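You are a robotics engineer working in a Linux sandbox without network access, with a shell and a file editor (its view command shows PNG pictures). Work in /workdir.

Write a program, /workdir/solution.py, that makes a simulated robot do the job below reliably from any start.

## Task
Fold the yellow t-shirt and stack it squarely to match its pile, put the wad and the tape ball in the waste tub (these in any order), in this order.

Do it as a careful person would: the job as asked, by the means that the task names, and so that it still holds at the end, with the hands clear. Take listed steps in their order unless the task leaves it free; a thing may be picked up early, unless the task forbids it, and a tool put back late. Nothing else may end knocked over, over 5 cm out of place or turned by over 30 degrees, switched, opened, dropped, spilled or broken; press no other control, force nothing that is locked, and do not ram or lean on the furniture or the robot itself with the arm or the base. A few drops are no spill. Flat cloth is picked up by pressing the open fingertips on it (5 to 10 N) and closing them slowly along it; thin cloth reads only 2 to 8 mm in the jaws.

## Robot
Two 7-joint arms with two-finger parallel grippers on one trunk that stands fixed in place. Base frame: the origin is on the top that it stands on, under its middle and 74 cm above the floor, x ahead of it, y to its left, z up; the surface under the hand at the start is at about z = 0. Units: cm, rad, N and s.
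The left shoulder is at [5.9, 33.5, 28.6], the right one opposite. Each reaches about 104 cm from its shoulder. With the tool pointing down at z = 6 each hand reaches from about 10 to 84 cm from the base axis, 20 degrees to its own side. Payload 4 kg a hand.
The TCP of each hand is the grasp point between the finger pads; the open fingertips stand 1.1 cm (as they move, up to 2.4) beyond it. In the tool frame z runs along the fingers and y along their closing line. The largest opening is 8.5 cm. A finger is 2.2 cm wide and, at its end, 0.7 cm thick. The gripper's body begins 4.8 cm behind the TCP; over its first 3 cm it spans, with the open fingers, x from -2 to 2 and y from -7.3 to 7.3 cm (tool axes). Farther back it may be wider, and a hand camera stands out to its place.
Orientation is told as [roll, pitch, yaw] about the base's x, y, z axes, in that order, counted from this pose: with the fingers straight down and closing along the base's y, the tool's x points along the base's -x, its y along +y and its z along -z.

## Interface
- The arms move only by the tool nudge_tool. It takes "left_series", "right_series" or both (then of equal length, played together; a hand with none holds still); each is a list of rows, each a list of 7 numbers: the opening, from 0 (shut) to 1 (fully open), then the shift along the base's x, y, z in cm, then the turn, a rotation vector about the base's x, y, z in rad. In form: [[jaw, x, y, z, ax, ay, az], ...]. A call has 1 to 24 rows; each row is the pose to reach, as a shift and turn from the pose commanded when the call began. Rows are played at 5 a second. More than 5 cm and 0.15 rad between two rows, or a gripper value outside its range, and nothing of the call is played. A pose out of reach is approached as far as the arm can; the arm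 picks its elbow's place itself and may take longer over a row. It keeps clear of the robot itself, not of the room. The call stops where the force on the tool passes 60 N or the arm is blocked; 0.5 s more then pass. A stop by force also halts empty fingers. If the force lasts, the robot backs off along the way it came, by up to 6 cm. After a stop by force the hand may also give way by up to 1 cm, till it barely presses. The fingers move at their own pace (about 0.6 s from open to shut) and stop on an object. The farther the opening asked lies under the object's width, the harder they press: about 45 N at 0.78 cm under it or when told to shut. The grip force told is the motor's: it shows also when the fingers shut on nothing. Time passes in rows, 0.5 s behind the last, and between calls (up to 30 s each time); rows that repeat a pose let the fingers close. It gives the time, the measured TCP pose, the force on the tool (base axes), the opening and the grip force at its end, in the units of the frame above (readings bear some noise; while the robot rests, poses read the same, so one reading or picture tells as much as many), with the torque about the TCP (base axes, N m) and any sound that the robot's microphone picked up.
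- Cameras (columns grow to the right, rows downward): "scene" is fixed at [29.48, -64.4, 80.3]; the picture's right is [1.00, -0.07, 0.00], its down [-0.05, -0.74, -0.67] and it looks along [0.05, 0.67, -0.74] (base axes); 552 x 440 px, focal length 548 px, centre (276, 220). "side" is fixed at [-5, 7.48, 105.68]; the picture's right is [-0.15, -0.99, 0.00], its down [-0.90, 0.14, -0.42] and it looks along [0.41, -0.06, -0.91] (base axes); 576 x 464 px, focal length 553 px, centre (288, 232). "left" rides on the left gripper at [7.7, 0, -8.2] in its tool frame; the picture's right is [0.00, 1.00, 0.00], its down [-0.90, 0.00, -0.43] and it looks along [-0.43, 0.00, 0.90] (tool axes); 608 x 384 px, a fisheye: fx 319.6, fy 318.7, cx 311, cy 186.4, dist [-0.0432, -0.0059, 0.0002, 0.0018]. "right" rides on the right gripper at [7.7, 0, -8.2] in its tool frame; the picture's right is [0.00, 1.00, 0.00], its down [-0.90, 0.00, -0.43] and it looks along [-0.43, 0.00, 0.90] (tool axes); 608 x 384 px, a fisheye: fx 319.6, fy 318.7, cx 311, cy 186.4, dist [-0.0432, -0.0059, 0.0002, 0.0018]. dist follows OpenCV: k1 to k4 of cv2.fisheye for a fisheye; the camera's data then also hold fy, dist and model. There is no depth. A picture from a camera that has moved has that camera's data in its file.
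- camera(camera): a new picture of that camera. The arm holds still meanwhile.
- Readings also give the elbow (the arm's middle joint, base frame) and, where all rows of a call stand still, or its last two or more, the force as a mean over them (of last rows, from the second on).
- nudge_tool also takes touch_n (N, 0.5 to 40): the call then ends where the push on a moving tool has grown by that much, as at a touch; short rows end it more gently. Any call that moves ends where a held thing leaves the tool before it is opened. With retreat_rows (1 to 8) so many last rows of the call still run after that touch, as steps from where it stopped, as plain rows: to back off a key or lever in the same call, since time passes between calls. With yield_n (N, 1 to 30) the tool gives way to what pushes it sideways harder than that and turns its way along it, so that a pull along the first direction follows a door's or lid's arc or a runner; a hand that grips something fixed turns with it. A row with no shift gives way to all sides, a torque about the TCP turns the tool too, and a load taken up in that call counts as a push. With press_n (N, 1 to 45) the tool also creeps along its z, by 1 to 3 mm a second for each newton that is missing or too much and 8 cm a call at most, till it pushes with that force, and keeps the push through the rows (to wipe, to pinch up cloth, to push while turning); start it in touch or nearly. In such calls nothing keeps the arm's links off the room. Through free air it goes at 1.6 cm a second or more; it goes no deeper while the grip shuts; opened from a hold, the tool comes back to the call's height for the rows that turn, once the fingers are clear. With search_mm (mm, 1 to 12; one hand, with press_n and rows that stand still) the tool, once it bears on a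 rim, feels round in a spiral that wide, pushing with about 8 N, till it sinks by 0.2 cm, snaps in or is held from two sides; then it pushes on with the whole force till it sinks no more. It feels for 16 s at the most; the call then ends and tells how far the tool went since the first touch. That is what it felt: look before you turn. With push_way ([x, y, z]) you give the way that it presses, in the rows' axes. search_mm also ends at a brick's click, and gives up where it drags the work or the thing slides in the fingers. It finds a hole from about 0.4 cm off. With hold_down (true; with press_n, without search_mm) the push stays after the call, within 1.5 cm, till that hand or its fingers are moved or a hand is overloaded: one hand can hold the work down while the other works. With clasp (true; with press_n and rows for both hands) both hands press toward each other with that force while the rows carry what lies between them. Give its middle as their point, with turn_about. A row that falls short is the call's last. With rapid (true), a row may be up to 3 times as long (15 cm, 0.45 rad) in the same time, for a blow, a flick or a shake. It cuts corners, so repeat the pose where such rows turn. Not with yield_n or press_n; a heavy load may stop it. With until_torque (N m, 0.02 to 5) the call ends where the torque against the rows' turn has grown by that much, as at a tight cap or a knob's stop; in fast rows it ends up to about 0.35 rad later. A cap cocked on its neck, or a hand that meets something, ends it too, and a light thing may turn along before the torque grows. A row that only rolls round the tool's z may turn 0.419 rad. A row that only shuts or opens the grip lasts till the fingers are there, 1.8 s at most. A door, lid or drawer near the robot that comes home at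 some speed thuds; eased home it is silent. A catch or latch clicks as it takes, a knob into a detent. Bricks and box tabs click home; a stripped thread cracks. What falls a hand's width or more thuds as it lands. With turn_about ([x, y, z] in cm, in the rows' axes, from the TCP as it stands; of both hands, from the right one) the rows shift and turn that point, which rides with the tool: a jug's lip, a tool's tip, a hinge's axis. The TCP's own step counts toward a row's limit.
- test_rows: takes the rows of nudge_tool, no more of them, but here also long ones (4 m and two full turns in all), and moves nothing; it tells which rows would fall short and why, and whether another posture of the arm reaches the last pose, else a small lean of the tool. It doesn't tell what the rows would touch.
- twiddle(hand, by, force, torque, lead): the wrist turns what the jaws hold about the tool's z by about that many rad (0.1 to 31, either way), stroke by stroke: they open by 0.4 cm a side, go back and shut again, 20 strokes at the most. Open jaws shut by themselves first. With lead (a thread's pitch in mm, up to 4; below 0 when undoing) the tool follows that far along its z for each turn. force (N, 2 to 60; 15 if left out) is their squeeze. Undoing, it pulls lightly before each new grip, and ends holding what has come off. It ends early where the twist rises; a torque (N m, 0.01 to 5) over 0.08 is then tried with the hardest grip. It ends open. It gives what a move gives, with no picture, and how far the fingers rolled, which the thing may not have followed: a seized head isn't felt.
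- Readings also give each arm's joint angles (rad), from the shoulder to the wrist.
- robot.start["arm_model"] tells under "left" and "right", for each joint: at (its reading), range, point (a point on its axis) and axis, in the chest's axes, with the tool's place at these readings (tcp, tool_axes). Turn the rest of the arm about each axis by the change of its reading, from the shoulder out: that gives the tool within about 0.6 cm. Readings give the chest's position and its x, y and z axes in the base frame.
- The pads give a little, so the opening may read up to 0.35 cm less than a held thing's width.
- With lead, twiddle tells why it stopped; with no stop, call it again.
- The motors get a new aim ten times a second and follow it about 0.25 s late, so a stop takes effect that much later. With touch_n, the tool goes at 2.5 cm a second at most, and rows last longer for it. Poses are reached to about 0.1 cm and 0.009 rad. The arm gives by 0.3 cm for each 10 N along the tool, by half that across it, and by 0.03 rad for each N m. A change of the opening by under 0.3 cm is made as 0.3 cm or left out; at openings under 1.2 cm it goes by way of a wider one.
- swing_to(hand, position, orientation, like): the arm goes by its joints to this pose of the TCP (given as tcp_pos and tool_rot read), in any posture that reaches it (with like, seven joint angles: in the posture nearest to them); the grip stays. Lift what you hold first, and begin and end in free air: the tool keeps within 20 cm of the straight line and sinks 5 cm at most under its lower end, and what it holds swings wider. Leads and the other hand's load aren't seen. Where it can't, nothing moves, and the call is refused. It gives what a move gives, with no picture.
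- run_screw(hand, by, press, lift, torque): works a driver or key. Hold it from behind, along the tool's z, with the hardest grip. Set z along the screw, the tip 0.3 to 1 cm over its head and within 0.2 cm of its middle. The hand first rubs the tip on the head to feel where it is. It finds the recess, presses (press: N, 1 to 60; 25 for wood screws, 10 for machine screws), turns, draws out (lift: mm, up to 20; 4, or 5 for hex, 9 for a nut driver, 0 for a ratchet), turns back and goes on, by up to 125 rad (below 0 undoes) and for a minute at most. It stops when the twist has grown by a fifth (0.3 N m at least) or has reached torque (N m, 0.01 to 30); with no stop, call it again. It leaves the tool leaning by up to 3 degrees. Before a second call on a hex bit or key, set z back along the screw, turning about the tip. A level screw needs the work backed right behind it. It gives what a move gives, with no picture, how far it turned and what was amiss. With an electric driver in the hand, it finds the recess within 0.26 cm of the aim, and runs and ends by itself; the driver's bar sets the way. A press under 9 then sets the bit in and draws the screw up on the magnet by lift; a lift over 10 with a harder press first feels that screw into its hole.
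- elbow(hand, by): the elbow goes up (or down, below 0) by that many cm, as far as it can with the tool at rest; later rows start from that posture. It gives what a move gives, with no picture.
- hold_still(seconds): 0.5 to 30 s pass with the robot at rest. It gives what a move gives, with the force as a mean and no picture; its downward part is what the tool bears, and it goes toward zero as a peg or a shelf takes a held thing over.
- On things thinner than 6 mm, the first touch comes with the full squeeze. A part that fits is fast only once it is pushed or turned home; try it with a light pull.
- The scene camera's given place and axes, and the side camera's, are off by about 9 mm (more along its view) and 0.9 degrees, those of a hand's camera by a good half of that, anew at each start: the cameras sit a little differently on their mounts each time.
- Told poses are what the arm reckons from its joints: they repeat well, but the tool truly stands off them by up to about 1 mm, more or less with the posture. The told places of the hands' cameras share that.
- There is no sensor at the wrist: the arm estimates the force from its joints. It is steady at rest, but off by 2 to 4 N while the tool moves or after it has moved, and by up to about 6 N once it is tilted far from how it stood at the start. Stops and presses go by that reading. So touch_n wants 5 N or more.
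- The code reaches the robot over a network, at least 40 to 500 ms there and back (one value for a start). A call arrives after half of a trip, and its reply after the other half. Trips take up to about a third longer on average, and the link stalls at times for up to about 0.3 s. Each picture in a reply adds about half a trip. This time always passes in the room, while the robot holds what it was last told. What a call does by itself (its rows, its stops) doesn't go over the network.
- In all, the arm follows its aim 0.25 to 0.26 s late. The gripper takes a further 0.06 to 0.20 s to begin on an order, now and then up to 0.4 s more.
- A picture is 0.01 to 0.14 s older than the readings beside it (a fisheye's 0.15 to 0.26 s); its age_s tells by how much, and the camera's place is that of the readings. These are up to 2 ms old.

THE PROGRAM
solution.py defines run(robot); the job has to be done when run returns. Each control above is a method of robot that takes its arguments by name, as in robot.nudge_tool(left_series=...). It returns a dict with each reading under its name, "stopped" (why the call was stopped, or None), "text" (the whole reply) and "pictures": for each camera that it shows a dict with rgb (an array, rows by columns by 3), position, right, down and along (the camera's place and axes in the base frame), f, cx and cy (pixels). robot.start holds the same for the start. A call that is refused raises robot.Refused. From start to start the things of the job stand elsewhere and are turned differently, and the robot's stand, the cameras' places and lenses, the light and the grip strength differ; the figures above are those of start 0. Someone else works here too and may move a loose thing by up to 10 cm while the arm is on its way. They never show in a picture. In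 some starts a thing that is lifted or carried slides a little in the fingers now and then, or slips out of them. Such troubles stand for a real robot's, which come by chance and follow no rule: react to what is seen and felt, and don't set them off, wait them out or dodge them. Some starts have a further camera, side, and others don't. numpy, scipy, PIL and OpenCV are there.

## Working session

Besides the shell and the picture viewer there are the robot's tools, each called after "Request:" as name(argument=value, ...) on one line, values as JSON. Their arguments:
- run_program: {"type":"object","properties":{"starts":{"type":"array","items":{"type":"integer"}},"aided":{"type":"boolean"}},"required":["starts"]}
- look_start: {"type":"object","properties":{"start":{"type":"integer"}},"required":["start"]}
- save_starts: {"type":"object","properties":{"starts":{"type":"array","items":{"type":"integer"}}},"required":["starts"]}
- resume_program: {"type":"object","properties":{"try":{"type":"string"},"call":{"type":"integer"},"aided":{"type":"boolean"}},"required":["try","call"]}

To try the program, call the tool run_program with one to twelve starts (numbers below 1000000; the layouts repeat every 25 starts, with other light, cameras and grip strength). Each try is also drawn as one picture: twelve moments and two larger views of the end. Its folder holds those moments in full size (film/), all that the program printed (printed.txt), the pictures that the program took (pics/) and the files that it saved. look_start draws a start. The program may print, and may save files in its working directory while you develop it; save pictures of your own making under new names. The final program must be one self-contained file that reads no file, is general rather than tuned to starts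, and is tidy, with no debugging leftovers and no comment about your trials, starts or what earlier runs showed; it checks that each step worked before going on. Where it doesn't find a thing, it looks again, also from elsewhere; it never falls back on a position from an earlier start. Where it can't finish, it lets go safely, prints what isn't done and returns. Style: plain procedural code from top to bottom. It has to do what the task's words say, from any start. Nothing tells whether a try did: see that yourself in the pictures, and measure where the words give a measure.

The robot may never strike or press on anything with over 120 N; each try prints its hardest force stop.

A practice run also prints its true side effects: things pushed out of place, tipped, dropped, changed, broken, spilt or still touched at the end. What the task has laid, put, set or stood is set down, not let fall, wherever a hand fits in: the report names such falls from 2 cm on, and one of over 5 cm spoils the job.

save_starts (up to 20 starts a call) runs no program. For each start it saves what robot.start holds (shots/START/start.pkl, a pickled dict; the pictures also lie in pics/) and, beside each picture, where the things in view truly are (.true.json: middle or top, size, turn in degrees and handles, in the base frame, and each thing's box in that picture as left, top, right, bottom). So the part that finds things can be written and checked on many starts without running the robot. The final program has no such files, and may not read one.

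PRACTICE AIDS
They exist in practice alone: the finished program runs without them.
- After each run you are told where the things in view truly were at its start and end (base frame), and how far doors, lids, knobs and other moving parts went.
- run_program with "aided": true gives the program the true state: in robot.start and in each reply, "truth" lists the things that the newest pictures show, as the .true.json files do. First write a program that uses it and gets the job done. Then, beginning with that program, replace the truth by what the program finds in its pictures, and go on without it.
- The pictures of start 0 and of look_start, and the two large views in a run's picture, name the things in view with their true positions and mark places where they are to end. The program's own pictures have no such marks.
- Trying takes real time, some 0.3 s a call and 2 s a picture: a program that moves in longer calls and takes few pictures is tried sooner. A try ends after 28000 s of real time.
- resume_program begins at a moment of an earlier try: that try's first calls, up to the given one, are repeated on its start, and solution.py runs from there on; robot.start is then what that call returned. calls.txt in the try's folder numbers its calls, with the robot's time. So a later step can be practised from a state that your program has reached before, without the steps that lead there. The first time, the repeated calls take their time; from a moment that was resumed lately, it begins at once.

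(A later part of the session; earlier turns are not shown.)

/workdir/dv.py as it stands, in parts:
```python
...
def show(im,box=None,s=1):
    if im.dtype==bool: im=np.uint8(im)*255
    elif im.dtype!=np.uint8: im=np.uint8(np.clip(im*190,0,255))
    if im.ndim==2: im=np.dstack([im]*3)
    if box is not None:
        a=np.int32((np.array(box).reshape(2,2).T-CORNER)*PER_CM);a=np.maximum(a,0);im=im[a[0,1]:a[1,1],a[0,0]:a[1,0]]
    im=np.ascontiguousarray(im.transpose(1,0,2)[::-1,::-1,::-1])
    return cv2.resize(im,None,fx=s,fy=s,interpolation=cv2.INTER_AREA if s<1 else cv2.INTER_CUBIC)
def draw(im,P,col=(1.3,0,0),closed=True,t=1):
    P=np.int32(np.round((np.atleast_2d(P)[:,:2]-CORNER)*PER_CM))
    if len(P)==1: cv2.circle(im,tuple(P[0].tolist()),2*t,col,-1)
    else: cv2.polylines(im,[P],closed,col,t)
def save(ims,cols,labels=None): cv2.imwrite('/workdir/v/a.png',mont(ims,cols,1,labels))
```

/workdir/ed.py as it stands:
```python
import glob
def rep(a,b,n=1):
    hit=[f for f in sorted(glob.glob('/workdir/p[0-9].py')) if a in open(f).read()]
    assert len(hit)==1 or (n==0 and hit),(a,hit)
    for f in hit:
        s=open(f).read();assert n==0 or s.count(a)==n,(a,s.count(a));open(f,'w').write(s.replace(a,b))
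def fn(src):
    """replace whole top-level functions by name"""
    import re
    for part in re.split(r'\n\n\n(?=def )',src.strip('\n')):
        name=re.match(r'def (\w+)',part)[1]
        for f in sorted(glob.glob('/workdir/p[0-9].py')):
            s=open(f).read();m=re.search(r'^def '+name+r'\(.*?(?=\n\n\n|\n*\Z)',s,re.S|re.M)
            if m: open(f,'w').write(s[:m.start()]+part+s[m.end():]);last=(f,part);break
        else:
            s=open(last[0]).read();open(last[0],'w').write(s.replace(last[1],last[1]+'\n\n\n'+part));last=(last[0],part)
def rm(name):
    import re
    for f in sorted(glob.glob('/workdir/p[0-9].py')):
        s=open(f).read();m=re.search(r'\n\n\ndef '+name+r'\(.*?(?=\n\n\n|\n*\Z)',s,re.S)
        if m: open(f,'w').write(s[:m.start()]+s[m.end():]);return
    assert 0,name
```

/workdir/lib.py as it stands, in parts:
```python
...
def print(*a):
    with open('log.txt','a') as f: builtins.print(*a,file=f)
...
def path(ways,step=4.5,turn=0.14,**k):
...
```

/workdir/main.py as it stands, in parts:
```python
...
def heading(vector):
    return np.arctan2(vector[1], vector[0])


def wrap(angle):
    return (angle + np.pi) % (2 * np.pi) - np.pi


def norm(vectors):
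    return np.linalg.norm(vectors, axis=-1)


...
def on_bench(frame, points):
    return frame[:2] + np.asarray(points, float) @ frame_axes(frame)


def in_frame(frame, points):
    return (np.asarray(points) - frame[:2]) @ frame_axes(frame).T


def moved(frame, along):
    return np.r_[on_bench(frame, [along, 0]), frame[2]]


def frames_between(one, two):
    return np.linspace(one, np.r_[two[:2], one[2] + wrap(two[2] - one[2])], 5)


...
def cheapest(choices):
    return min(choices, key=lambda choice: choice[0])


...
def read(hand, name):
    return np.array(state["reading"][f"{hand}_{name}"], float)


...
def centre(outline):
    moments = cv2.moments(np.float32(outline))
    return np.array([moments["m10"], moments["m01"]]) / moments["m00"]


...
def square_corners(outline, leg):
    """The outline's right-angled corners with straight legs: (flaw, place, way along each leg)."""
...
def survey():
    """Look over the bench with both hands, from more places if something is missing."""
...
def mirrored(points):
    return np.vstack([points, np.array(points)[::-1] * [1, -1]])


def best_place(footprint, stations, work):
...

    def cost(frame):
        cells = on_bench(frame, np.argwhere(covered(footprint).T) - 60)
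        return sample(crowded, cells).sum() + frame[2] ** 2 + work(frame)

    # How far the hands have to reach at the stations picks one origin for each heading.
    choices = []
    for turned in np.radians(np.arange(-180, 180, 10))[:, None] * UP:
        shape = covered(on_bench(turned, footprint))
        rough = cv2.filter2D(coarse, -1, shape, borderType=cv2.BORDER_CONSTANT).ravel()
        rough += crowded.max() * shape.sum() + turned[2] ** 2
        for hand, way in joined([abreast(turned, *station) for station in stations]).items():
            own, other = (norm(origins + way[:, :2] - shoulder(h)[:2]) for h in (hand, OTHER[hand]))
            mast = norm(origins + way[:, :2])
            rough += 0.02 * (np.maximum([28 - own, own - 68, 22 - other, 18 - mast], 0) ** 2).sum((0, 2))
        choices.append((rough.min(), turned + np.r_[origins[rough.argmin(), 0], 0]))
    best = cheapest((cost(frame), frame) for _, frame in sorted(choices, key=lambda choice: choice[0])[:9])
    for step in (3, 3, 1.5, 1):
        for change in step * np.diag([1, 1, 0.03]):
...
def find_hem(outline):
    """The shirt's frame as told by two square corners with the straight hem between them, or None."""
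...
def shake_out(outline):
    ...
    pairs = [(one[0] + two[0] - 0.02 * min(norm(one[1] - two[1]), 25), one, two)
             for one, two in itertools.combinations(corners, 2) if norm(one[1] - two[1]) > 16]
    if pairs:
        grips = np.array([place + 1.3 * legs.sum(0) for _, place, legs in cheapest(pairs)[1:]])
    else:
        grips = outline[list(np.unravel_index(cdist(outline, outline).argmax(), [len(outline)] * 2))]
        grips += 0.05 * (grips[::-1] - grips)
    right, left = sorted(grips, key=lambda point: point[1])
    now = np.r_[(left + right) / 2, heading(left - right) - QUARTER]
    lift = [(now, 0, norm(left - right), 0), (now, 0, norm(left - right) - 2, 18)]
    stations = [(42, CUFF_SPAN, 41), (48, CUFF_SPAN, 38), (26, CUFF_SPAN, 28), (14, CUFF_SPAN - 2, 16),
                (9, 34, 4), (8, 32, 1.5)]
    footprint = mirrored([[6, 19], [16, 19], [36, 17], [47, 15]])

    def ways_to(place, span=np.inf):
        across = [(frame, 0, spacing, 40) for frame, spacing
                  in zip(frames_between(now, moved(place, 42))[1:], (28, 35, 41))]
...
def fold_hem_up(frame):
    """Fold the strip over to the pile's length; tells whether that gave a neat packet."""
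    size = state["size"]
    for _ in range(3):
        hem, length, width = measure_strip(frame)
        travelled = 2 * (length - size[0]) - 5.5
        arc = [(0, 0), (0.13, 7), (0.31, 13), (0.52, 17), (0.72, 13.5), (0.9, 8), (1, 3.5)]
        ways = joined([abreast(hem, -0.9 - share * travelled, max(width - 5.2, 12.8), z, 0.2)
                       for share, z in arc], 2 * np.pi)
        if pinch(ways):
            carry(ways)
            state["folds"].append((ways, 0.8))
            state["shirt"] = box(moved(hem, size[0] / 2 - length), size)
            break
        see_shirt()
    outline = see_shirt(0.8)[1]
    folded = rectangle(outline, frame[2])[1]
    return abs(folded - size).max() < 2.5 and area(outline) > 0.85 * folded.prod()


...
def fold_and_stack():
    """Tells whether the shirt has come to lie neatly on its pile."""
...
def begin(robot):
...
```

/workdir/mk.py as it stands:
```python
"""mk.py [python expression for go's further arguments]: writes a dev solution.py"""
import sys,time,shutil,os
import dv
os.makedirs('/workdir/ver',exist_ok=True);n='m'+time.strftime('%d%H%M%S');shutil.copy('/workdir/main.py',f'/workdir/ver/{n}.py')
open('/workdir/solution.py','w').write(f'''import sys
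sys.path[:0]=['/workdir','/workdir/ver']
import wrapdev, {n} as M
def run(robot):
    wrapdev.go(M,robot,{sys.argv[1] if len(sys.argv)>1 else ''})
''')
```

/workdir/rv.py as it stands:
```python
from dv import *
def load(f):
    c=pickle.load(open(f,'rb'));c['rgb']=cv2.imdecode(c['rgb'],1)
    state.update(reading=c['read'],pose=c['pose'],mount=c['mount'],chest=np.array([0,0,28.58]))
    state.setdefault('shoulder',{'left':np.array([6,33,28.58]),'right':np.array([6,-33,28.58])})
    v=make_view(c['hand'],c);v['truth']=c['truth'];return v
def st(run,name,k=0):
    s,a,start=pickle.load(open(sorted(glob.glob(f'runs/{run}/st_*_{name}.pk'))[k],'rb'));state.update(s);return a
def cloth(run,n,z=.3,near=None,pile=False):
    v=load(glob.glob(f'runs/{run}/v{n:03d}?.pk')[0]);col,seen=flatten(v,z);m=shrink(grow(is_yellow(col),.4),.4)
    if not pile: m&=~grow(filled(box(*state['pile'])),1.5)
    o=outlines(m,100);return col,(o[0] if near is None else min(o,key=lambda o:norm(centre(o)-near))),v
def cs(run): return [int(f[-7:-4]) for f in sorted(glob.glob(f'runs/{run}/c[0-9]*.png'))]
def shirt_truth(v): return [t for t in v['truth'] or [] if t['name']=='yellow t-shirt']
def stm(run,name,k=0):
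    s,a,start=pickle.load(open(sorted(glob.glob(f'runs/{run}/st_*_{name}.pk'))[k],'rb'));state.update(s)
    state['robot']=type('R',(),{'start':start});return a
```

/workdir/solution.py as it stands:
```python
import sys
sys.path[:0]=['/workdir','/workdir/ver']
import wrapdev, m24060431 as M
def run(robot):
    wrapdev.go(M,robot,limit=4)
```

View /workdir/v/a.png

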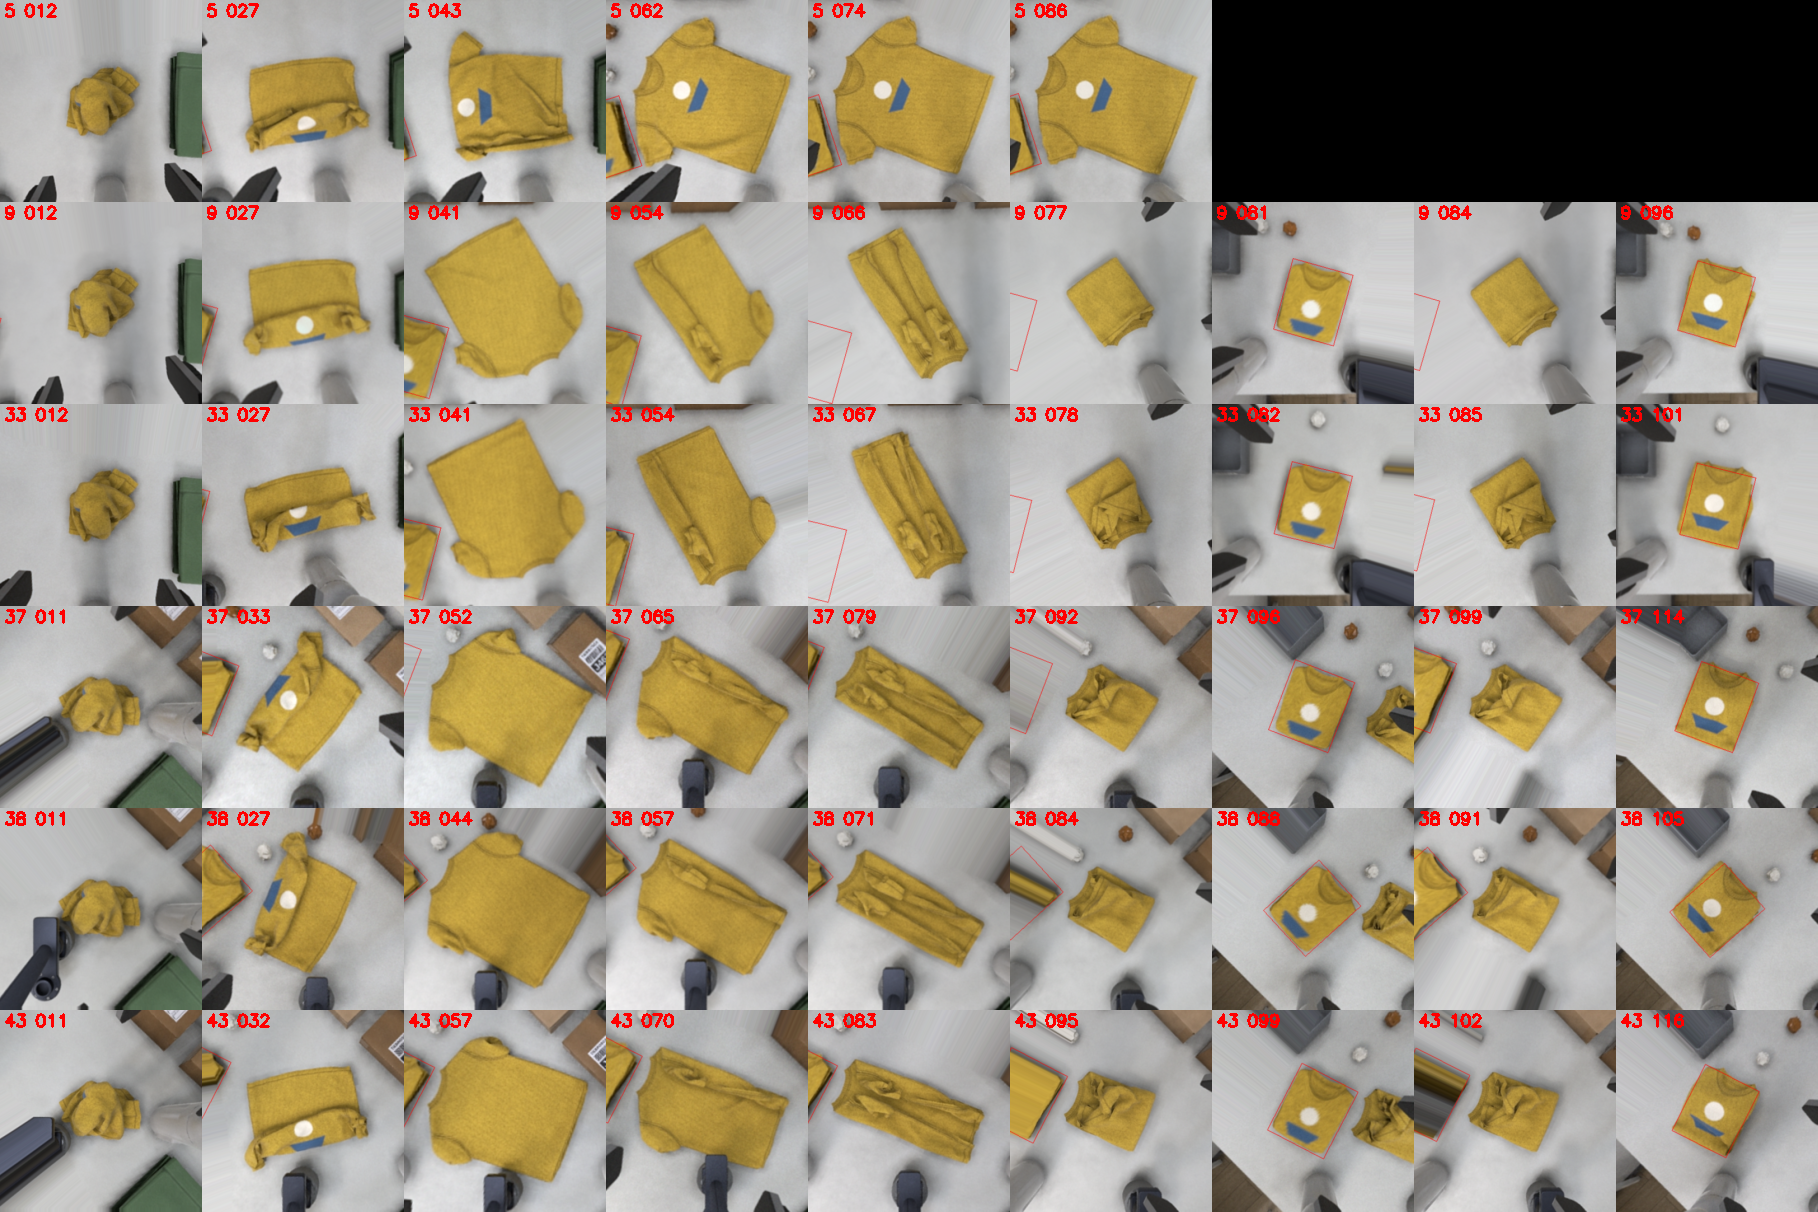

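```bash
cd /workdir && sed -n '/cloth #43/,/cloth #74/p' runs/026_start5/log.txt | grep -v swing | cut -c1-165; cat > t23.py <<'E'
from rv import *
import re
for run in sys.argv[1:]:
  for d in sorted(glob.glob(f'runs/{run}_start*')):
    r=d[5:];st(r,'spread_shirt');L=open(d+'/log.txt').read()
    for n,x,y in re.findall(r'cloth #(\d+) rect \[ *(\S+) +(\S+) *\]',L)[1:2]:
        col,o,v=cloth(r,int(n),near=np.array([float(x),float(y)]));best=[]
        for right,left in itertools.permutations(square_corners(o,7),2):
            span=left[1]-right[1];askew = norm(right[2][0] - span / norm(span)) + norm(left[2][1] + span / norm(span))
            best.append((askew+right[0]+left[0],askew,right[0],left[0],norm(span)))
        print(r,n,np.array(min(best)) if best else None,len(square_corners(o,7)))
E
python t23.py 024 025 026
```

```text
  cloth #43 rect [ 35.5 -25.4] 8 [37.9 34.6] area 968
find_hem(<(767, 2)>) -> ([  7.51 -14.62  -0.28], 30.23) #43 wall=631
lies_flat([  7.51 -14.62  -0.28], <(767, 2)>, 1.50) -> False #43 wall=631
best_place(<(10, 2)>, ((1, 28.00, 46), (42, 28.00, 1), (7, 13, 2), (42 -> [17.36 -3.76 -0.65] #43 wall=652
    #46 nudge 1 t=211 | [ 52.1 -13.3  16.4] F[-1. -1.  1.] w3.0 e[31.  9. 53.] j7 1.1 | [ 44.6 -39.5  16.4] F[-1.  0.  1.] w3.03 e[ 21. -37.  68.] j7 1.4
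    #47 nudge 5 t=217 | [ 52.1 -13.3   3. ] F[-1. -1.  1.] w3.0 e[33.  7. 48.] j7 1.1 | [ 44.5 -39.4   3. ] F[2. 0. 0.] w3.03 e[ 31. -38.  62.] j7 1.4
    #48 nudge 6 t=224 | [ 52.2 -13.4   2.7] F[-2. -2.  6.] w0.24 e[33.  7. 48.] j7 1.1 | [ 44.6 -39.4   2.6] F[-2.  0.  7.] w0.24 e[ 31. -38.  62.] j7 1.4
pinch({left,right}) -> True #48 wall=725 [0.24, 0.24]
    #49 nudge 24 t=230 | [36.4 -1.6 47.8] F[-2.  0. -2.] w0.24 e[18. 22. 68.] j7 1.2 | [ 23.8 -26.9  48. ] F[ 2. -0.  0.] w0.24 e[ -6. -32.  69.] j7 0.9
    #50 nudge 24 t=236 | [46.7 -8.4 17.9] F[-4. -1. -2.] w0.24 e[27. 14. 59.] j7 1.4 | [ 29.6 -30.8  18.1] F[ 1.  1. -0.] w0.24 e[  7. -34.  71.] j7 0.8
    #51 nudge 10 t=238 | [ 59.2 -17.7   2.9] F[-2. -1. -2.] w0.24 e[38.  8. 40.] j7 1.4 | [ 42.2 -40.4   3. ] F[-1. -1. -0.] w0.24 e[ 29. -42.  63.] j7 0.9
    #52 nudge 4 t=240 | [ 59.  -17.9  13.3] F[-2. -1. -2.] w3.03 e[35.  8. 47.] j7 1.4 | [ 42.2 -40.4  13.5] F[ 0. -0. -0.] w3.03 e[ 21. -40.  67.] j7 1.0
carry({left,right}) -> True #52 wall=816
lay_by_hem([  7.51 -14.62  -0.28], 30.23) -> None #52 wall=816
    #53 nudge 1 t=241 | [ 59.  -17.9  16.5] F[-4. -2. -3.] w3.03 e[34.  8. 48.] j7 1.4 | [ 42.1 -40.4  16.4] F[ 1. -1. -1.] w3.03 e[ 19. -40.  68.] j7 1.0
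    #57 nudge 1 t=253 | [44.  33.  20.4] F[-2. -1. -0.] w3.03 e[18. 34. 69.] j7 0.0 | [ 33.  -22.6  46.4] F[ 1.  1. -1.] w8.52 e[ -1. -36.  70.] j7 0.0
  cloth #62 rect [ 34.8 -17.6] -21 [47.3 42.6] area 1375
find_hem(<(859, 2)>) -> ([43.39  3.5  -1.93], 30.23) #62 wall=849
lies_flat([43.39  3.5  -1.93], <(859, 2)>, 1.90) -> True #62 wall=849
best_place(<(10, 2)>, ((1, -28.00, 46), (42, -28.00, 1), (7, 13, 2), ( -> [16.64 -2.24 -0.74] #62 wall=891
    #65 nudge 1 t=316 | [ 40.7 -40.3  16.2] F[-1. -2.  0.] w3.03 e[22. -1. 47.] j7 -0.4 | [ 16.8 -32.4  16. ] F[ 1.  0. -0.] w3.09 e[ 15. -38.  69.] j7 2.8
    #66 nudge 5 t=322 | [ 40.7 -40.3   3.1] F[-2. -1.  1.] w3.03 e[23. -3. 43.] j7 -0.4 | [ 16.7 -32.4   3.1] F[-0.  0.  1.] w3.09 e[ 29. -49.  60.] j7 2.7
    #67 nudge 6 t=329 | [ 40.9 -40.4   2.9] F[-1.  1.  7.] w0.0 e[23. -3. 42.] j7 -0.4 | [ 16.7 -32.3   2.7] F[ 1. -0.  6.] w0.21 e[ 30. -49.  59.] j7 2.7
    #68 nudge 4 t=330 | [ 40.5 -40.1  11.9] F[-1. -2. -0.] w3.0 e[22. -2. 46.] j7 -0.4 | [ 16.9 -32.4  12.3] F[ 0.  1. -2.] w3.0 e[ 18. -43.  68.] j7 2.7
pinch({left,right}) -> False #68 wall=959 [3.0, 3.0]
lay_by_hem([43.39  3.5  -1.93], 30.23) -> None #68 wall=959
    #69 nudge 1 t=332 | [ 40.8 -40.4  16.1] F[-2. -2. -2.] w3.0 e[22. -1. 47.] j7 -0.4 | [ 16.8 -32.4  16. ] F[-1. -0. -1.] w3.0 e[ 14. -41.  69.] j7 2.7
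    #73 nudge 1 t=353 | [44.  32.9 20.4] F[-1. -1. -1.] w3.0 e[18. 33. 69.] j7 0.0 | [ 22.5 -13.4  45.4] F[2. 0. 1.] w8.52 e[  5. -39.  70.] j7 -1.7
  cloth #74 rect [ 35.  -18.2] -20 [47.1 43.4] area 1404
024_start0 26 [ 1.18  0.28  0.32  0.58 30.16] 5
024_start1 25 [ 0.9   0.27  0.35  0.28 30.71] 6
024_start11 25 [ 0.9   0.28  0.33  0.29 31.53] 6
024_start13 27 [ 1.53  0.41  0.87  0.25 29.78] 4
024_start16 26 [ 0.71  0.2   0.23  0.27 31.16] 4
024_start8 26 [ 0.96  0.3   0.36  0.31 30.72] 5
025_start12 32 [ 1.24  0.34  0.39  0.51 30.36] 6
025_start13 30 [ 0.84  0.16  0.23  0.44 31.32] 6
025_start16 26 [ 0.99  0.32  0.31  0.36 30.65] 6
025_start18 29 [1.81 0.02 0.34 1.44 8.14] 7
025_start2 25 [ 1.3   0.37  0.42  0.51 30.06] 6
025_start8 26 [ 1.57  0.47  0.82  0.28 29.99] 4
026_start33 27 [ 1.41  0.28  0.54  0.6  30.42] 7
026_start37 33 [ 1.2   0.29  0.43  0.48 30.55] 5
026_start38 27 [ 1.01  0.3   0.38  0.33 30.51] 4
026_start43 32 [ 0.98  0.3   0.4   0.28 30.95] 4
026_start5 27 [ 1.26  0.26  0.43  0.57 23.75] 4
026_start9 27 [ 1.4   0.49  0.61  0.29 31.17] 5
```

```bash
cd /workdir && rm -f v/a.png; cat > t24.py <<'E'
from rv import *
ims=[]
for r,n,p in (('026_start5',27,(35,-24)),('026_start5',43,(35,-24)),('025_start8',26,(35,-24)),('026_start33',27,(35,-24))):
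    st(r,'spread_shirt');col,o,v=cloth(r,n,near=np.array(p));col=col.copy();draw(col,o,(0,0,1.3))
    for f,pl,w in square_corners(o,7): draw(col,[pl+4*w[0],pl,pl+4*w[1]],closed=False)
    c=centre(o);ims.append(show(col,(c[0]-22,c[0]+22,c[1]-23,c[1]+23),1.7))
save(ims,4)
E
python t24.py
```

```text
(no output)
```

View /workdir/v/a.png

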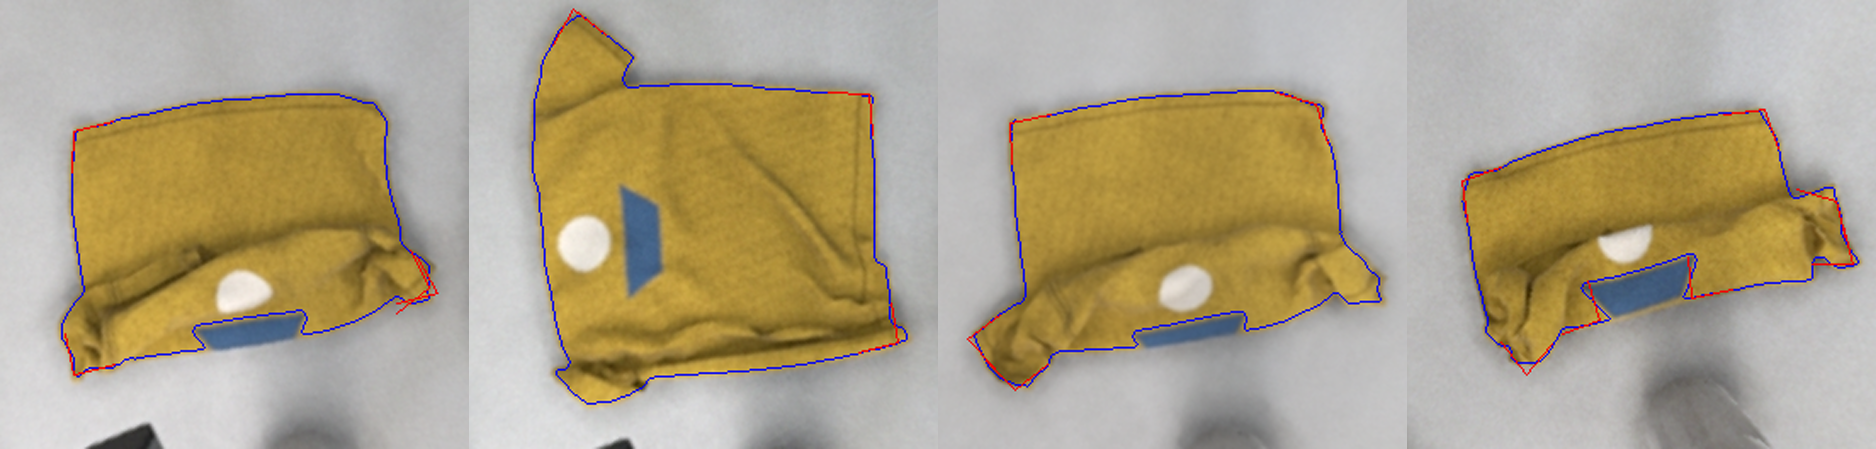

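```bash
cd /workdir && cat > /tmp/e.py <<'E'
import sys;sys.path.insert(0,'/workdir')
from ed import *
fn('''def find_hem(outline):
    """The shirt's frame as told by a straight end of the hem's width between square sides, or None."""
    edge = mirrored([[SHIRT_LENGTH - back, SHIRT_WIDTH / 2] for back in range(2, 9)]
                    + [[SHIRT_LENGTH, across] for across in range(1, 15)])
    fits = [(0.95, None)]
    for turned in np.radians(np.arange(-180, 180))[:, None] * UP:
        level, across = in_frame(turned, outline).T
        sides = across[abs(level.max() - level - 4.5) < 0.5]
        middle = (sides.min() + sides.max()) / 2
        end = np.median(level[level > level.max() - 2])
        frame = np.r_[on_bench(turned, [end - SHIRT_LENGTH, middle]), turned[2]]
        fits.append((np.sqrt(np.mean(cdist(on_bench(frame, edge), outline).min(1) ** 2)), frame))
    return cheapest(fits)[1]''')
E
python /tmp/e.py; cat > t23.py <<'E'
from rv import *
import re,main as M,os
C=pickle.load(open('/tmp/outl.pk','rb')) if os.path.exists('/tmp/outl.pk') else {}
ch=M.cheapest
def c(f):
    f=f[1:];b=ch(f);s=ch([x for x in f if abs(wrap(x[1][2]-b[1][2]))>.5]);print(f'{n}:{b[0]:.2f}/{s[0]:.2f}',end=' ');return b
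M.cheapest=c
for run in sys.argv[1:]:
  for d in sorted(glob.glob(f'runs/{run}_start*')):
    r=d[5:];st(r,'spread_shirt');L=open(d+'/log.txt').read();print(r[:3],r[9:],end=' ')
    for n,x,y in re.findall(r'cloth #(\d+) rect \[ *(\S+) +(\S+) *\].*\nfind_hem',L)[:4]:
        if (r,n) not in C: C[r,n]=cloth(r,int(n),near=np.array([float(x),float(y)]))[1]
        find_hem(C[r,n])
    print()
pickle.dump(C,open('/tmp/outl.pk','wb'))
E
python t23.py 024 025 026
```

```text
024 0 12:3.02/3.34 26:0.37/1.21 42:0.21/1.33 
024 1 11:3.02/3.34 25:0.31/1.36 39:0.12/1.35 
024 11 11:3.00/3.38 25:0.30/0.90 40:0.20/1.24 
024 13 12:2.96/3.37 27:0.39/1.44 43:0.17/1.34 
024 16 12:3.05/3.38 26:0.24/1.76 40:0.20/1.29 
024 8 12:3.04/3.37 26:0.32/1.45 42:0.23/1.21 59:0.27/1.18 
025 12 12:2.95/3.34 32:0.38/1.54 47:0.13/1.08 
025 13 12:2.99/3.35 30:0.16/1.61 45:0.24/1.16 
025 16 12:3.04/3.38 26:0.36/1.40 46:0.15/1.26 
025 18 12:2.93/3.39 29:1.29/1.51 50:0.35/1.00 72:0.15/1.09 
025 2 11:3.02/3.36 25:0.44/1.54 45:0.09/1.23 
025 8 12:3.01/3.36 26:0.44/1.35 43:0.18/1.25 
026 33 12:2.99/3.37 27:0.34/1.45 41:0.11/1.30 
026 37 11:3.02/3.38 33:0.31/1.46 52:0.13/1.30 
026 38 11:3.01/3.35 27:0.39/1.47 44:0.25/1.24 
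026 43 11:2.97/3.37 32:0.34/1.53 57:0.18/1.28 
026 5 12:3.03/3.33 27:0.48/1.12 43:0.44/1.14 62:0.24/1.35 
026 9 12:3.03/3.36 27:0.41/0.95 41:0.32/1.27 
```

```bash
cd /workdir && rm -f v/a.png; cat > /tmp/e.py <<'E'
import sys;sys.path.insert(0,'/workdir')
from ed import *
fn('''def find_hem(outline):
    """The shirt's frame and width as told by a straight end between two square sides, or None twice."""
    edge = mirrored([[-back, SHIRT_WIDTH / 2] for back in range(2, 9)] + [[0, out] for out in range(1, 15)])
    fits = []
    for turned in np.radians(np.arange(360))[:, None] * UP:
        level, across = in_frame(turned, outline).T
        sides = across[abs(level.max() - level - 4.5) < 0.5]
        end = np.median(level[level > level.max() - 2]), (sides.min() + sides.max()) / 2
        frame = np.r_[on_bench(turned, end), turned[2]]
        fits.append((np.mean(cdist(on_bench(frame, edge), outline).min(1) ** 2) ** 0.5, frame))
    misfit, frame = cheapest(fits)
    if misfit > 0.8:
        return None, None
    left, right = outline[cdist(on_bench(frame, mirrored([[3, SHIRT_WIDTH / 2 + 3]])), outline).argmin(1)]
    return moved(between(left, right), -SHIRT_LENGTH), norm(left - right)''')
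fn('''def moved(frame, along):
    return np.r_[on_bench(frame, [along, 0]), frame[2]]


def between(left, right):
    return np.r_[(left + right) / 2, wrap(heading(left - right) - QUARTER)]''')
rep('now = np.r_[(left + right) / 2, heading(left - right) - QUARTER]','now = between(left, right)')
E
python /tmp/e.py; cat > t24.py <<'E'
from rv import *
ims=[]
for r,n,p in (('026_start5',27,(35,-24)),('026_start5',43,(35,-24)),('025_start8',26,(35,-24)),('026_start33',27,(35,-24))):
    st(r,'spread_shirt');col,o,v=cloth(r,n,near=np.array(p));col=col.copy();draw(col,o,(0,0,1.3));h,w=find_hem(o);print(h,w)
    for s in (1,-1): draw(col,on_bench(h,[42.5,s*(w-3)/2]))
    c=centre(o);ims.append(show(col,(c[0]-22,c[0]+22,c[1]-23,c[1]+23),1.2))
save(ims,4)
E
python t24.py
```

```text
[ -1.94 -29.2    0.1 ] 29.320546455420036
[ 61.25 -21.42  -2.98] 32.77024395528494
[ -2.17 -29.56   0.06] 30.222324346232682
[ -9.13 -34.69   0.22] 29.19522411476081
```

View /workdir/v/a.png

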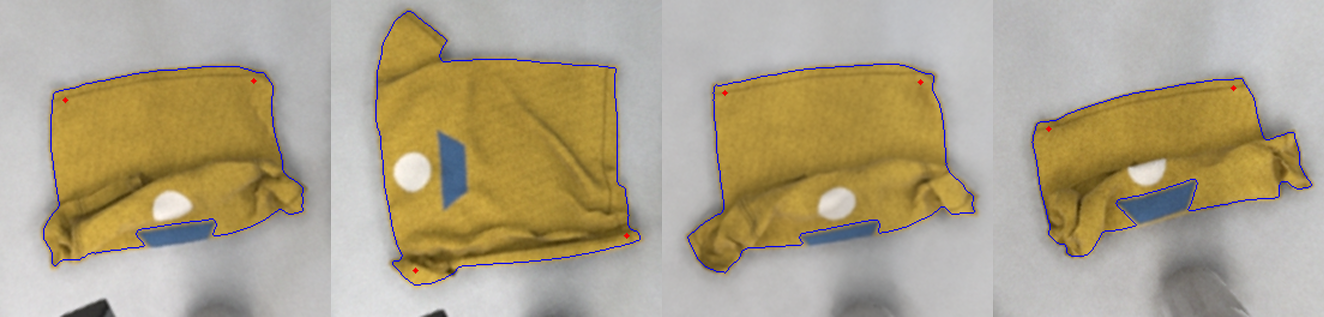

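```bash
cd /workdir && cat > /tmp/e.py <<'E'
import sys;sys.path.insert(0,'/workdir')
from ed import *
fn('''def frames_between(one, two):
    """Five frames from one to the other; the turn leads through straight ahead, never backward."""
    return np.linspace([*one[:2], wrap(one[2])], [*two[:2], wrap(two[2])], 5)''')
rep('''    def cost(frame):
        cells''','''    def askew(frame):
        return (frame[2] ** 2 + wrap(frame[2] + np.pi * (stations[0][1] < 0)) ** 2) / 2

    def cost(frame):
        cells''')
rep('.sum() + frame[2] ** 2 + work','.sum() + askew(frame) + work')
rep('shape.sum() + turned[2] ** 2','shape.sum() + askew(turned)')
rep('max(width - 5.2, 12.8), z, 0.2)','max(width - 3.2, 13.5), z)')
E
python /tmp/e.py; cat > x3.py <<'E'
def body(M):
    def f(robot):
        M.begin(robot);M.survey();M.fold_and_stack()
    return f
E
python mk.py "limit=5,body=__import__('x3').body(M)"
```

```text
(no output)
```

Request:
run_program(starts=[37,43,33,5,7,10], aided=true)

```text
start 37: the program ran to its end; ended at 525 s after 120 calls; force stops 0; side effects: none; picture: runs/027_start37/film.png
truly, at the start (base frame, cm): yellow t-shirt middle [9.7, -13.9, 3.2], its own corners (two of the hem, then the upper outer ends) [[4.0, -8.3, 0.1], [9.5, -13.1, 0.1], [5.7, -24.2, 0.1], [11.7, -4.6, 0.1]], the middle of its top edge [13.6, -21.6, 0.5], 21% lying open; wad middle [44.6, 10.9, 1.8], turned 140.0 degrees; waste tub top [57.1, 38.7, 0.4], turned -135.0 degrees; tape ball middle [56.5, 21.5, 1.7], turned 14.0 degrees; returned parcel middle [58.4, -8.9, 3.0], turned -136.0 degrees; folded yellow t-shirt middle [33.3, 32.7, 3.1], turned -111.0 degrees; folded yellow t-shirt middle [33.2, 33.0, 1.0], turned -113.0 degrees; returned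 parcel middle [38.6, -28.7, 3.8], turned -134.0 degrees; waste tub middle [57.1, 38.7, 3.0], turned -135.0 degrees; returned parcel middle [77.5, 10.2, 5.0], turned -133.0 degrees
truly, at the end (base frame, cm): yellow t-shirt middle [24.2, -2.8, 0.9], its own corners (two of the hem, then the upper outer ends) [[17.9, -25.5, 1.2], [8.0, -16.9, 2.1], [24.8, 7.5, 2.1], [33.0, 1.2, 1.1]], the middle of its top edge [35.2, 13.3, 0.2], 52% lying open; wad middle [44.6, 10.9, 1.8], turned 140.0 degrees; waste tub top [57.1, 38.7, 0.4], turned -135.0 degrees; tape ball middle [56.5, 21.5, 1.7], turned 14.0 degrees; folded yellow t-shirt middle [33.3, 32.7, 3.1], turned -111.0 degrees; folded yellow t-shirt middle [33.2, 33.0, 1.0], turned -113.0 degrees; waste tub middle [57.1, 38.7, 3.0], turned -135.0 degrees
          ^^^^^^^^^^^^^^^^^^^^^^^^^^^
KeyError: 'dev abort'

start 43: the program ran to its end; ended at 475 s after 113 calls; force stops 0; side effects: none; picture: runs/027_start43/film.png
truly, at the start (base frame, cm): yellow t-shirt middle [9.1, -13.4, 3.2], its own corners (two of the hem, then the upper outer ends) [[3.3, -8.0, 0.1], [8.9, -12.7, 0.1], [5.2, -23.8, 0.1], [11.0, -4.2, 0.1]], the middle of its top edge [13.2, -21.1, 0.5], 20% lying open; wad middle [47.8, 20.5, 1.8], turned 116.0 degrees; waste tub top [57.1, 38.7, 0.4], turned -135.0 degrees; tape ball middle [58.5, 10.4, 1.7], turned -163.0 degrees; folded yellow t-shirt middle [30.6, 34.5, 3.1], turned -118.0 degrees; folded yellow t-shirt middle [31.0, 35.2, 1.0], turned -120.0 degrees; waste tub middle [57.1, 38.7, 3.0], turned -135.0 degrees; returned parcel middle [58.4, -8.9, 3.0], turned -136.0 degrees; returned parcel middle [38.6, -28.7, 3.8], turned -134.0 degrees
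truly, at the end (base frame, cm): yellow t-shirt middle [26.0, -1.1, 1.0], its own corners (two of the hem, then the upper outer ends) [[20.8, -22.6, 1.6], [11.3, -16.1, 0.2], [27.7, 8.8, 1.5], [32.7, 6.8, 0.9]], the middle of its top edge [35.1, 16.3, 0.2], 44% lying open; wad middle [47.8, 20.5, 1.8], turned 116.0 degrees; waste tub top [57.1, 38.7, 0.4], turned -135.0 degrees; tape ball middle [58.5, 10.4, 1.7], turned -163.0 degrees; folded yellow t-shirt middle [30.6, 34.5, 3.1], turned -118.0 degrees; waste tub middle [57.1, 38.7, 3.0], turned -135.0 degrees; folded yellow t-shirt middle [31.0, 35.2, 1.0], turned -120.0 degrees
          ^^^^^^^^^^^^^^^^^^^^^^^^^^^
KeyError: 'dev abort'

start 33: the program ran to its end; ended at 509 s after 112 calls; force stops 0; side effects: none; picture: runs/027_start33/film.png
truly, at the start (base frame, cm): yellow t-shirt middle [38.6, -34.3, 3.2], its own corners (two of the hem, then the upper outer ends) [[30.8, -35.7, 0.1], [37.9, -34.1, 0.1], [44.6, -43.6, 0.1], [32.2, -27.3, 0.1]], the middle of its top edge [47.2, -35.6, 0.5], 21% lying open; wad middle [47.3, 10.3, 1.8], turned -165.0 degrees; waste tub top [38.0, 37.7, 0.4], turned -90.0 degrees; tape ball middle [59.7, 18.8, 1.7], turned 20.0 degrees; folded yellow t-shirt middle [21.4, 11.7, 3.1], turned -105.0 degrees; waste tub middle [38.0, 37.7, 3.0], turned -90.0 degrees; folded yellow t-shirt middle [21.2, 11.9, 1.0], turned -107.0 degrees; returned parcel middle [72.6, -23.0, 3.8], turned -89.0 degrees; returned parcel middle [72.6, 32.0, 5.0], turned -88.0 degrees; returned parcel middle [72.6, 5.0, 3.0], turned -91.0 degrees
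truly, at the end (base frame, cm): yellow t-shirt middle [20.5, 12.6, 5.7], its own corners (two of the hem, then the upper outer ends) [[30.8, 15.7, 4.6], [22.3, 4.3, 5.6], [21.7, 8.2, 6.1], [26.6, 15.8, 6.6]], the middle of its top edge [32.6, 10.7, 4.3], 29% lying open; wad middle [47.3, 10.3, 1.8], turned -165.0 degrees; waste tub top [38.0, 37.7, 0.4], turned -90.0 degrees; tape ball middle [59.7, 18.8, 1.7], turned 20.0 degrees; returned parcel middle [72.6, -23.0, 3.8], turned -89.0 degrees; folded yellow t-shirt middle [21.4, 11.7, 3.1], turned -105.0 degrees; returned parcel middle [72.6, -50.0, 2.8], turned -88.0 degrees; folded yellow t-shirt middle [21.2, 11.9, 1.0], turned -107.0 degrees; green shorts middle [30.0, -69.2, 4.0], its own corners (two of the hem, then the upper outer ends) [[35.7, -87.6, 3.3], [37.3, -85.8, 4.2], [45.3, -74.5, 3.3], [45.3, -75.5, 4.3]], the middle of its top edge [46.1, -56.5, 4.9], 33% lying open; folded green shorts middle [32.4, -71.9, 2.4], turned -89.0 degrees; folded green shorts middle [30.4, -72.2, 0.8], turned -91.0 degrees; waste tub middle [38.0, 37.7, 3.0], turned -90.0 degrees

start 5: the program ran to its end; ended at 362 s after 78 calls; force stops 0; side effects: none; picture: runs/027_start5/film.png
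truly, at the start (base frame, cm): yellow t-shirt middle [32.8, -30.0, 3.2], its own corners (two of the hem, then the upper outer ends) [[24.9, -30.5, 0.1], [32.1, -29.6, 0.1], [37.9, -39.8, 0.1], [27.2, -22.4, 0.1]], the middle of its top edge [41.2, -32.1, 0.5], 21% lying open; wad middle [43.0, 11.4, 1.8], turned 132.0 degrees; waste tub top [38.0, 42.7, 0.4], turned -90.0 degrees; tape ball middle [55.6, 10.8, 1.7], turned -67.0 degrees; folded yellow t-shirt middle [23.9, 14.2, 3.1], turned -72.0 degrees; folded yellow t-shirt middle [23.7, 14.9, 1.0], turned -74.0 degrees; waste tub middle [38.0, 42.7, 3.0], turned -90.0 degrees; returned parcel middle [72.6, 10.0, 3.0], turned -91.0 degrees
truly, at the end (base frame, cm): yellow t-shirt middle [28.8, -11.6, 1.3], its own corners (two of the hem, then the upper outer ends) [[25.8, -0.6, 1.1], [16.9, -9.0, 1.0], [19.5, -17.3, 1.3], [32.7, -6.4, 1.1]], the middle of its top edge [21.0, -4.4, 0.2], 30% lying open; wad middle [43.0, 11.4, 1.8], turned 132.0 degrees; waste tub top [38.0, 42.7, 0.4], turned -90.0 degrees; tape ball middle [55.6, 10.8, 1.7], turned -67.0 degrees; waste tub middle [38.0, 42.7, 3.0], turned -90.0 degrees; folded yellow t-shirt middle [23.9, 14.2, 3.1], turned -72.0 degrees; returned parcel middle [72.6, 37.0, 5.0], turned -88.0 degrees; folded yellow t-shirt middle [23.7, 14.9, 1.0], turned -74.0 degrees; returned parcel middle [72.6, 10.0, 3.0], turned -91.0 degrees
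          ^^^^^^^^^^^^^^^^^^^^^^^^^^^
KeyError: 'dev abort'

start 7: the program ran to its end; ended at 403 s after 98 calls; force stops 0; side effects: none; picture: runs/027_start7/film.png
truly, at the start (base frame, cm): yellow t-shirt middle [31.7, -29.7, 3.2], its own corners (two of the hem, then the upper outer ends) [[23.8, -30.8, 0.1], [31.0, -29.4, 0.1], [37.5, -39.1, 0.1], [25.5, -22.5, 0.1]], the middle of its top edge [40.3, -31.2, 0.5], 21% lying open; wad middle [57.9, 23.5, 1.8], turned 177.0 degrees; waste tub top [38.0, 42.7, 0.4], turned -90.0 degrees; tape ball middle [48.4, 12.9, 1.7], turned -97.0 degrees; returned parcel middle [72.6, -18.0, 3.8], turned -89.0 degrees; waste tub middle [38.0, 42.7, 3.0], turned -90.0 degrees; folded yellow t-shirt middle [27.1, 20.3, 3.1], turned -90.0 degrees; returned parcel middle [72.6, -45.0, 2.8], turned -88.0 degrees; folded yellow t-shirt middle [26.9, 20.5, 1.0], turned -92.0 degrees; returned parcel middle [72.6, 37.0, 5.0], turned -88.0 degrees; returned parcel middle [72.6, 10.0, 3.0], turned -91.0 degrees
truly, at the end (base frame, cm): yellow t-shirt middle [26.9, 20.9, 5.4], its own corners (two of the hem, then the upper outer ends) [[35.6, 26.3, 4.7], [35.5, 15.5, 5.3], [28.5, 17.6, 4.8], [28.8, 28.4, 6.0]], the middle of its top edge [38.8, 20.9, 3.9], 28% lying open; wad middle [57.9, 23.5, 1.8], turned 177.0 degrees; waste tub top [38.0, 42.7, 0.4], turned -90.0 degrees; tape ball middle [48.4, 12.9, 1.7], turned -97.0 degrees; returned parcel middle [72.6, -45.0, 2.8], turned -88.0 degrees; returned parcel middle [72.6, -18.0, 3.8], turned -89.0 degrees; folded yellow t-shirt middle [27.1, 20.3, 3.1], turned -90.0 degrees; green shorts middle [30.0, -64.2, 4.0], its own corners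 (two of the hem, then the upper outer ends) [[35.7, -82.6, 3.3], [37.3, -80.8, 4.2], [45.3, -69.5, 3.3], [45.3, -70.5, 4.3]], the middle of its top edge [46.1, -51.5, 4.9], 33% lying open; folded green shorts middle [32.4, -66.9, 2.4], turned -89.0 degrees; folded yellow t-shirt middle [26.9, 20.5, 1.0], turned -92.0 degrees; folded green shorts middle [30.4, -67.2, 0.8], turned -91.0 degrees

start 10: the program ran to its end; ended at 429 s after 98 calls; force stops 0; side effects: none; picture: runs/027_start10/film.png
truly, at the start (base frame, cm): yellow t-shirt middle [44.5, -24.7, 3.2], its own corners (two of the hem, then the upper outer ends) [[36.6, -25.7, 0.1], [43.8, -24.4, 0.1], [50.2, -34.2, 0.1], [38.5, -17.4, 0.1]], the middle of its top edge [53.0, -26.3, 0.5], 21% lying open; wad middle [46.5, 18.3, 1.8], turned 84.0 degrees; waste tub top [38.0, 47.7, 0.4], turned -90.0 degrees; tape ball middle [50.2, 25.9, 1.7], turned -23.0 degrees; waste tub middle [38.0, 47.7, 3.0], turned -90.0 degrees; folded yellow t-shirt middle [27.7, 17.0, 3.1], turned -67.0 degrees; folded yellow t-shirt middle [27.4, 17.2, 1.0], turned -69.0 degrees; returned parcel middle [72.6, 42.0, 5.0], turned -88.0 degrees; returned parcel middle [72.6, -13.0, 3.8], turned -89.0 degrees; returned parcel middle [72.6, 15.0, 3.0], turned -91.0 degrees
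truly, at the end (base frame, cm): yellow t-shirt middle [26.2, 17.0, 5.5], its own corners (two of the hem, then the upper outer ends) [[32.1, 24.0, 4.6], [34.2, 13.9, 5.1], [28.8, 14.3, 5.6], [27.7, 24.5, 5.2]], the middle of its top edge [37.3, 23.0, 4.3], 31% lying open; wad middle [46.5, 18.3, 1.8], turned 84.0 degrees; waste tub top [38.0, 47.7, 0.4], turned -90.0 degrees; tape ball middle [50.2, 25.9, 1.7], turned -23.0 degrees; green shorts middle [30.0, -59.2, 4.0], its own corners (two of the hem, then the upper outer ends) [[35.7, -77.6, 3.3], [37.3, -75.8, 4.2], [45.3, -64.5, 3.3], [45.3, -65.5, 4.3]], the middle of its top edge [46.1, -46.5, 4.9], 33% lying open; returned parcel middle [72.6, -40.0, 2.8], turned -88.0 degrees; folded green shorts middle [32.4, -61.9, 2.4], turned -89.0 degrees; folded green shorts middle [30.4, -62.2, 0.8], turned -91.0 degrees; folded yellow t-shirt middle [27.6, 17.0, 3.1], turned -67.0 degrees; returned parcel middle [72.6, -13.0, 3.8], turned -89.0 degrees; folded yellow t-shirt middle [27.4, 17.2, 1.0], turned -69.0 degrees; waste tub middle [38.0, 47.7, 3.0], turned -90.0 degrees
```

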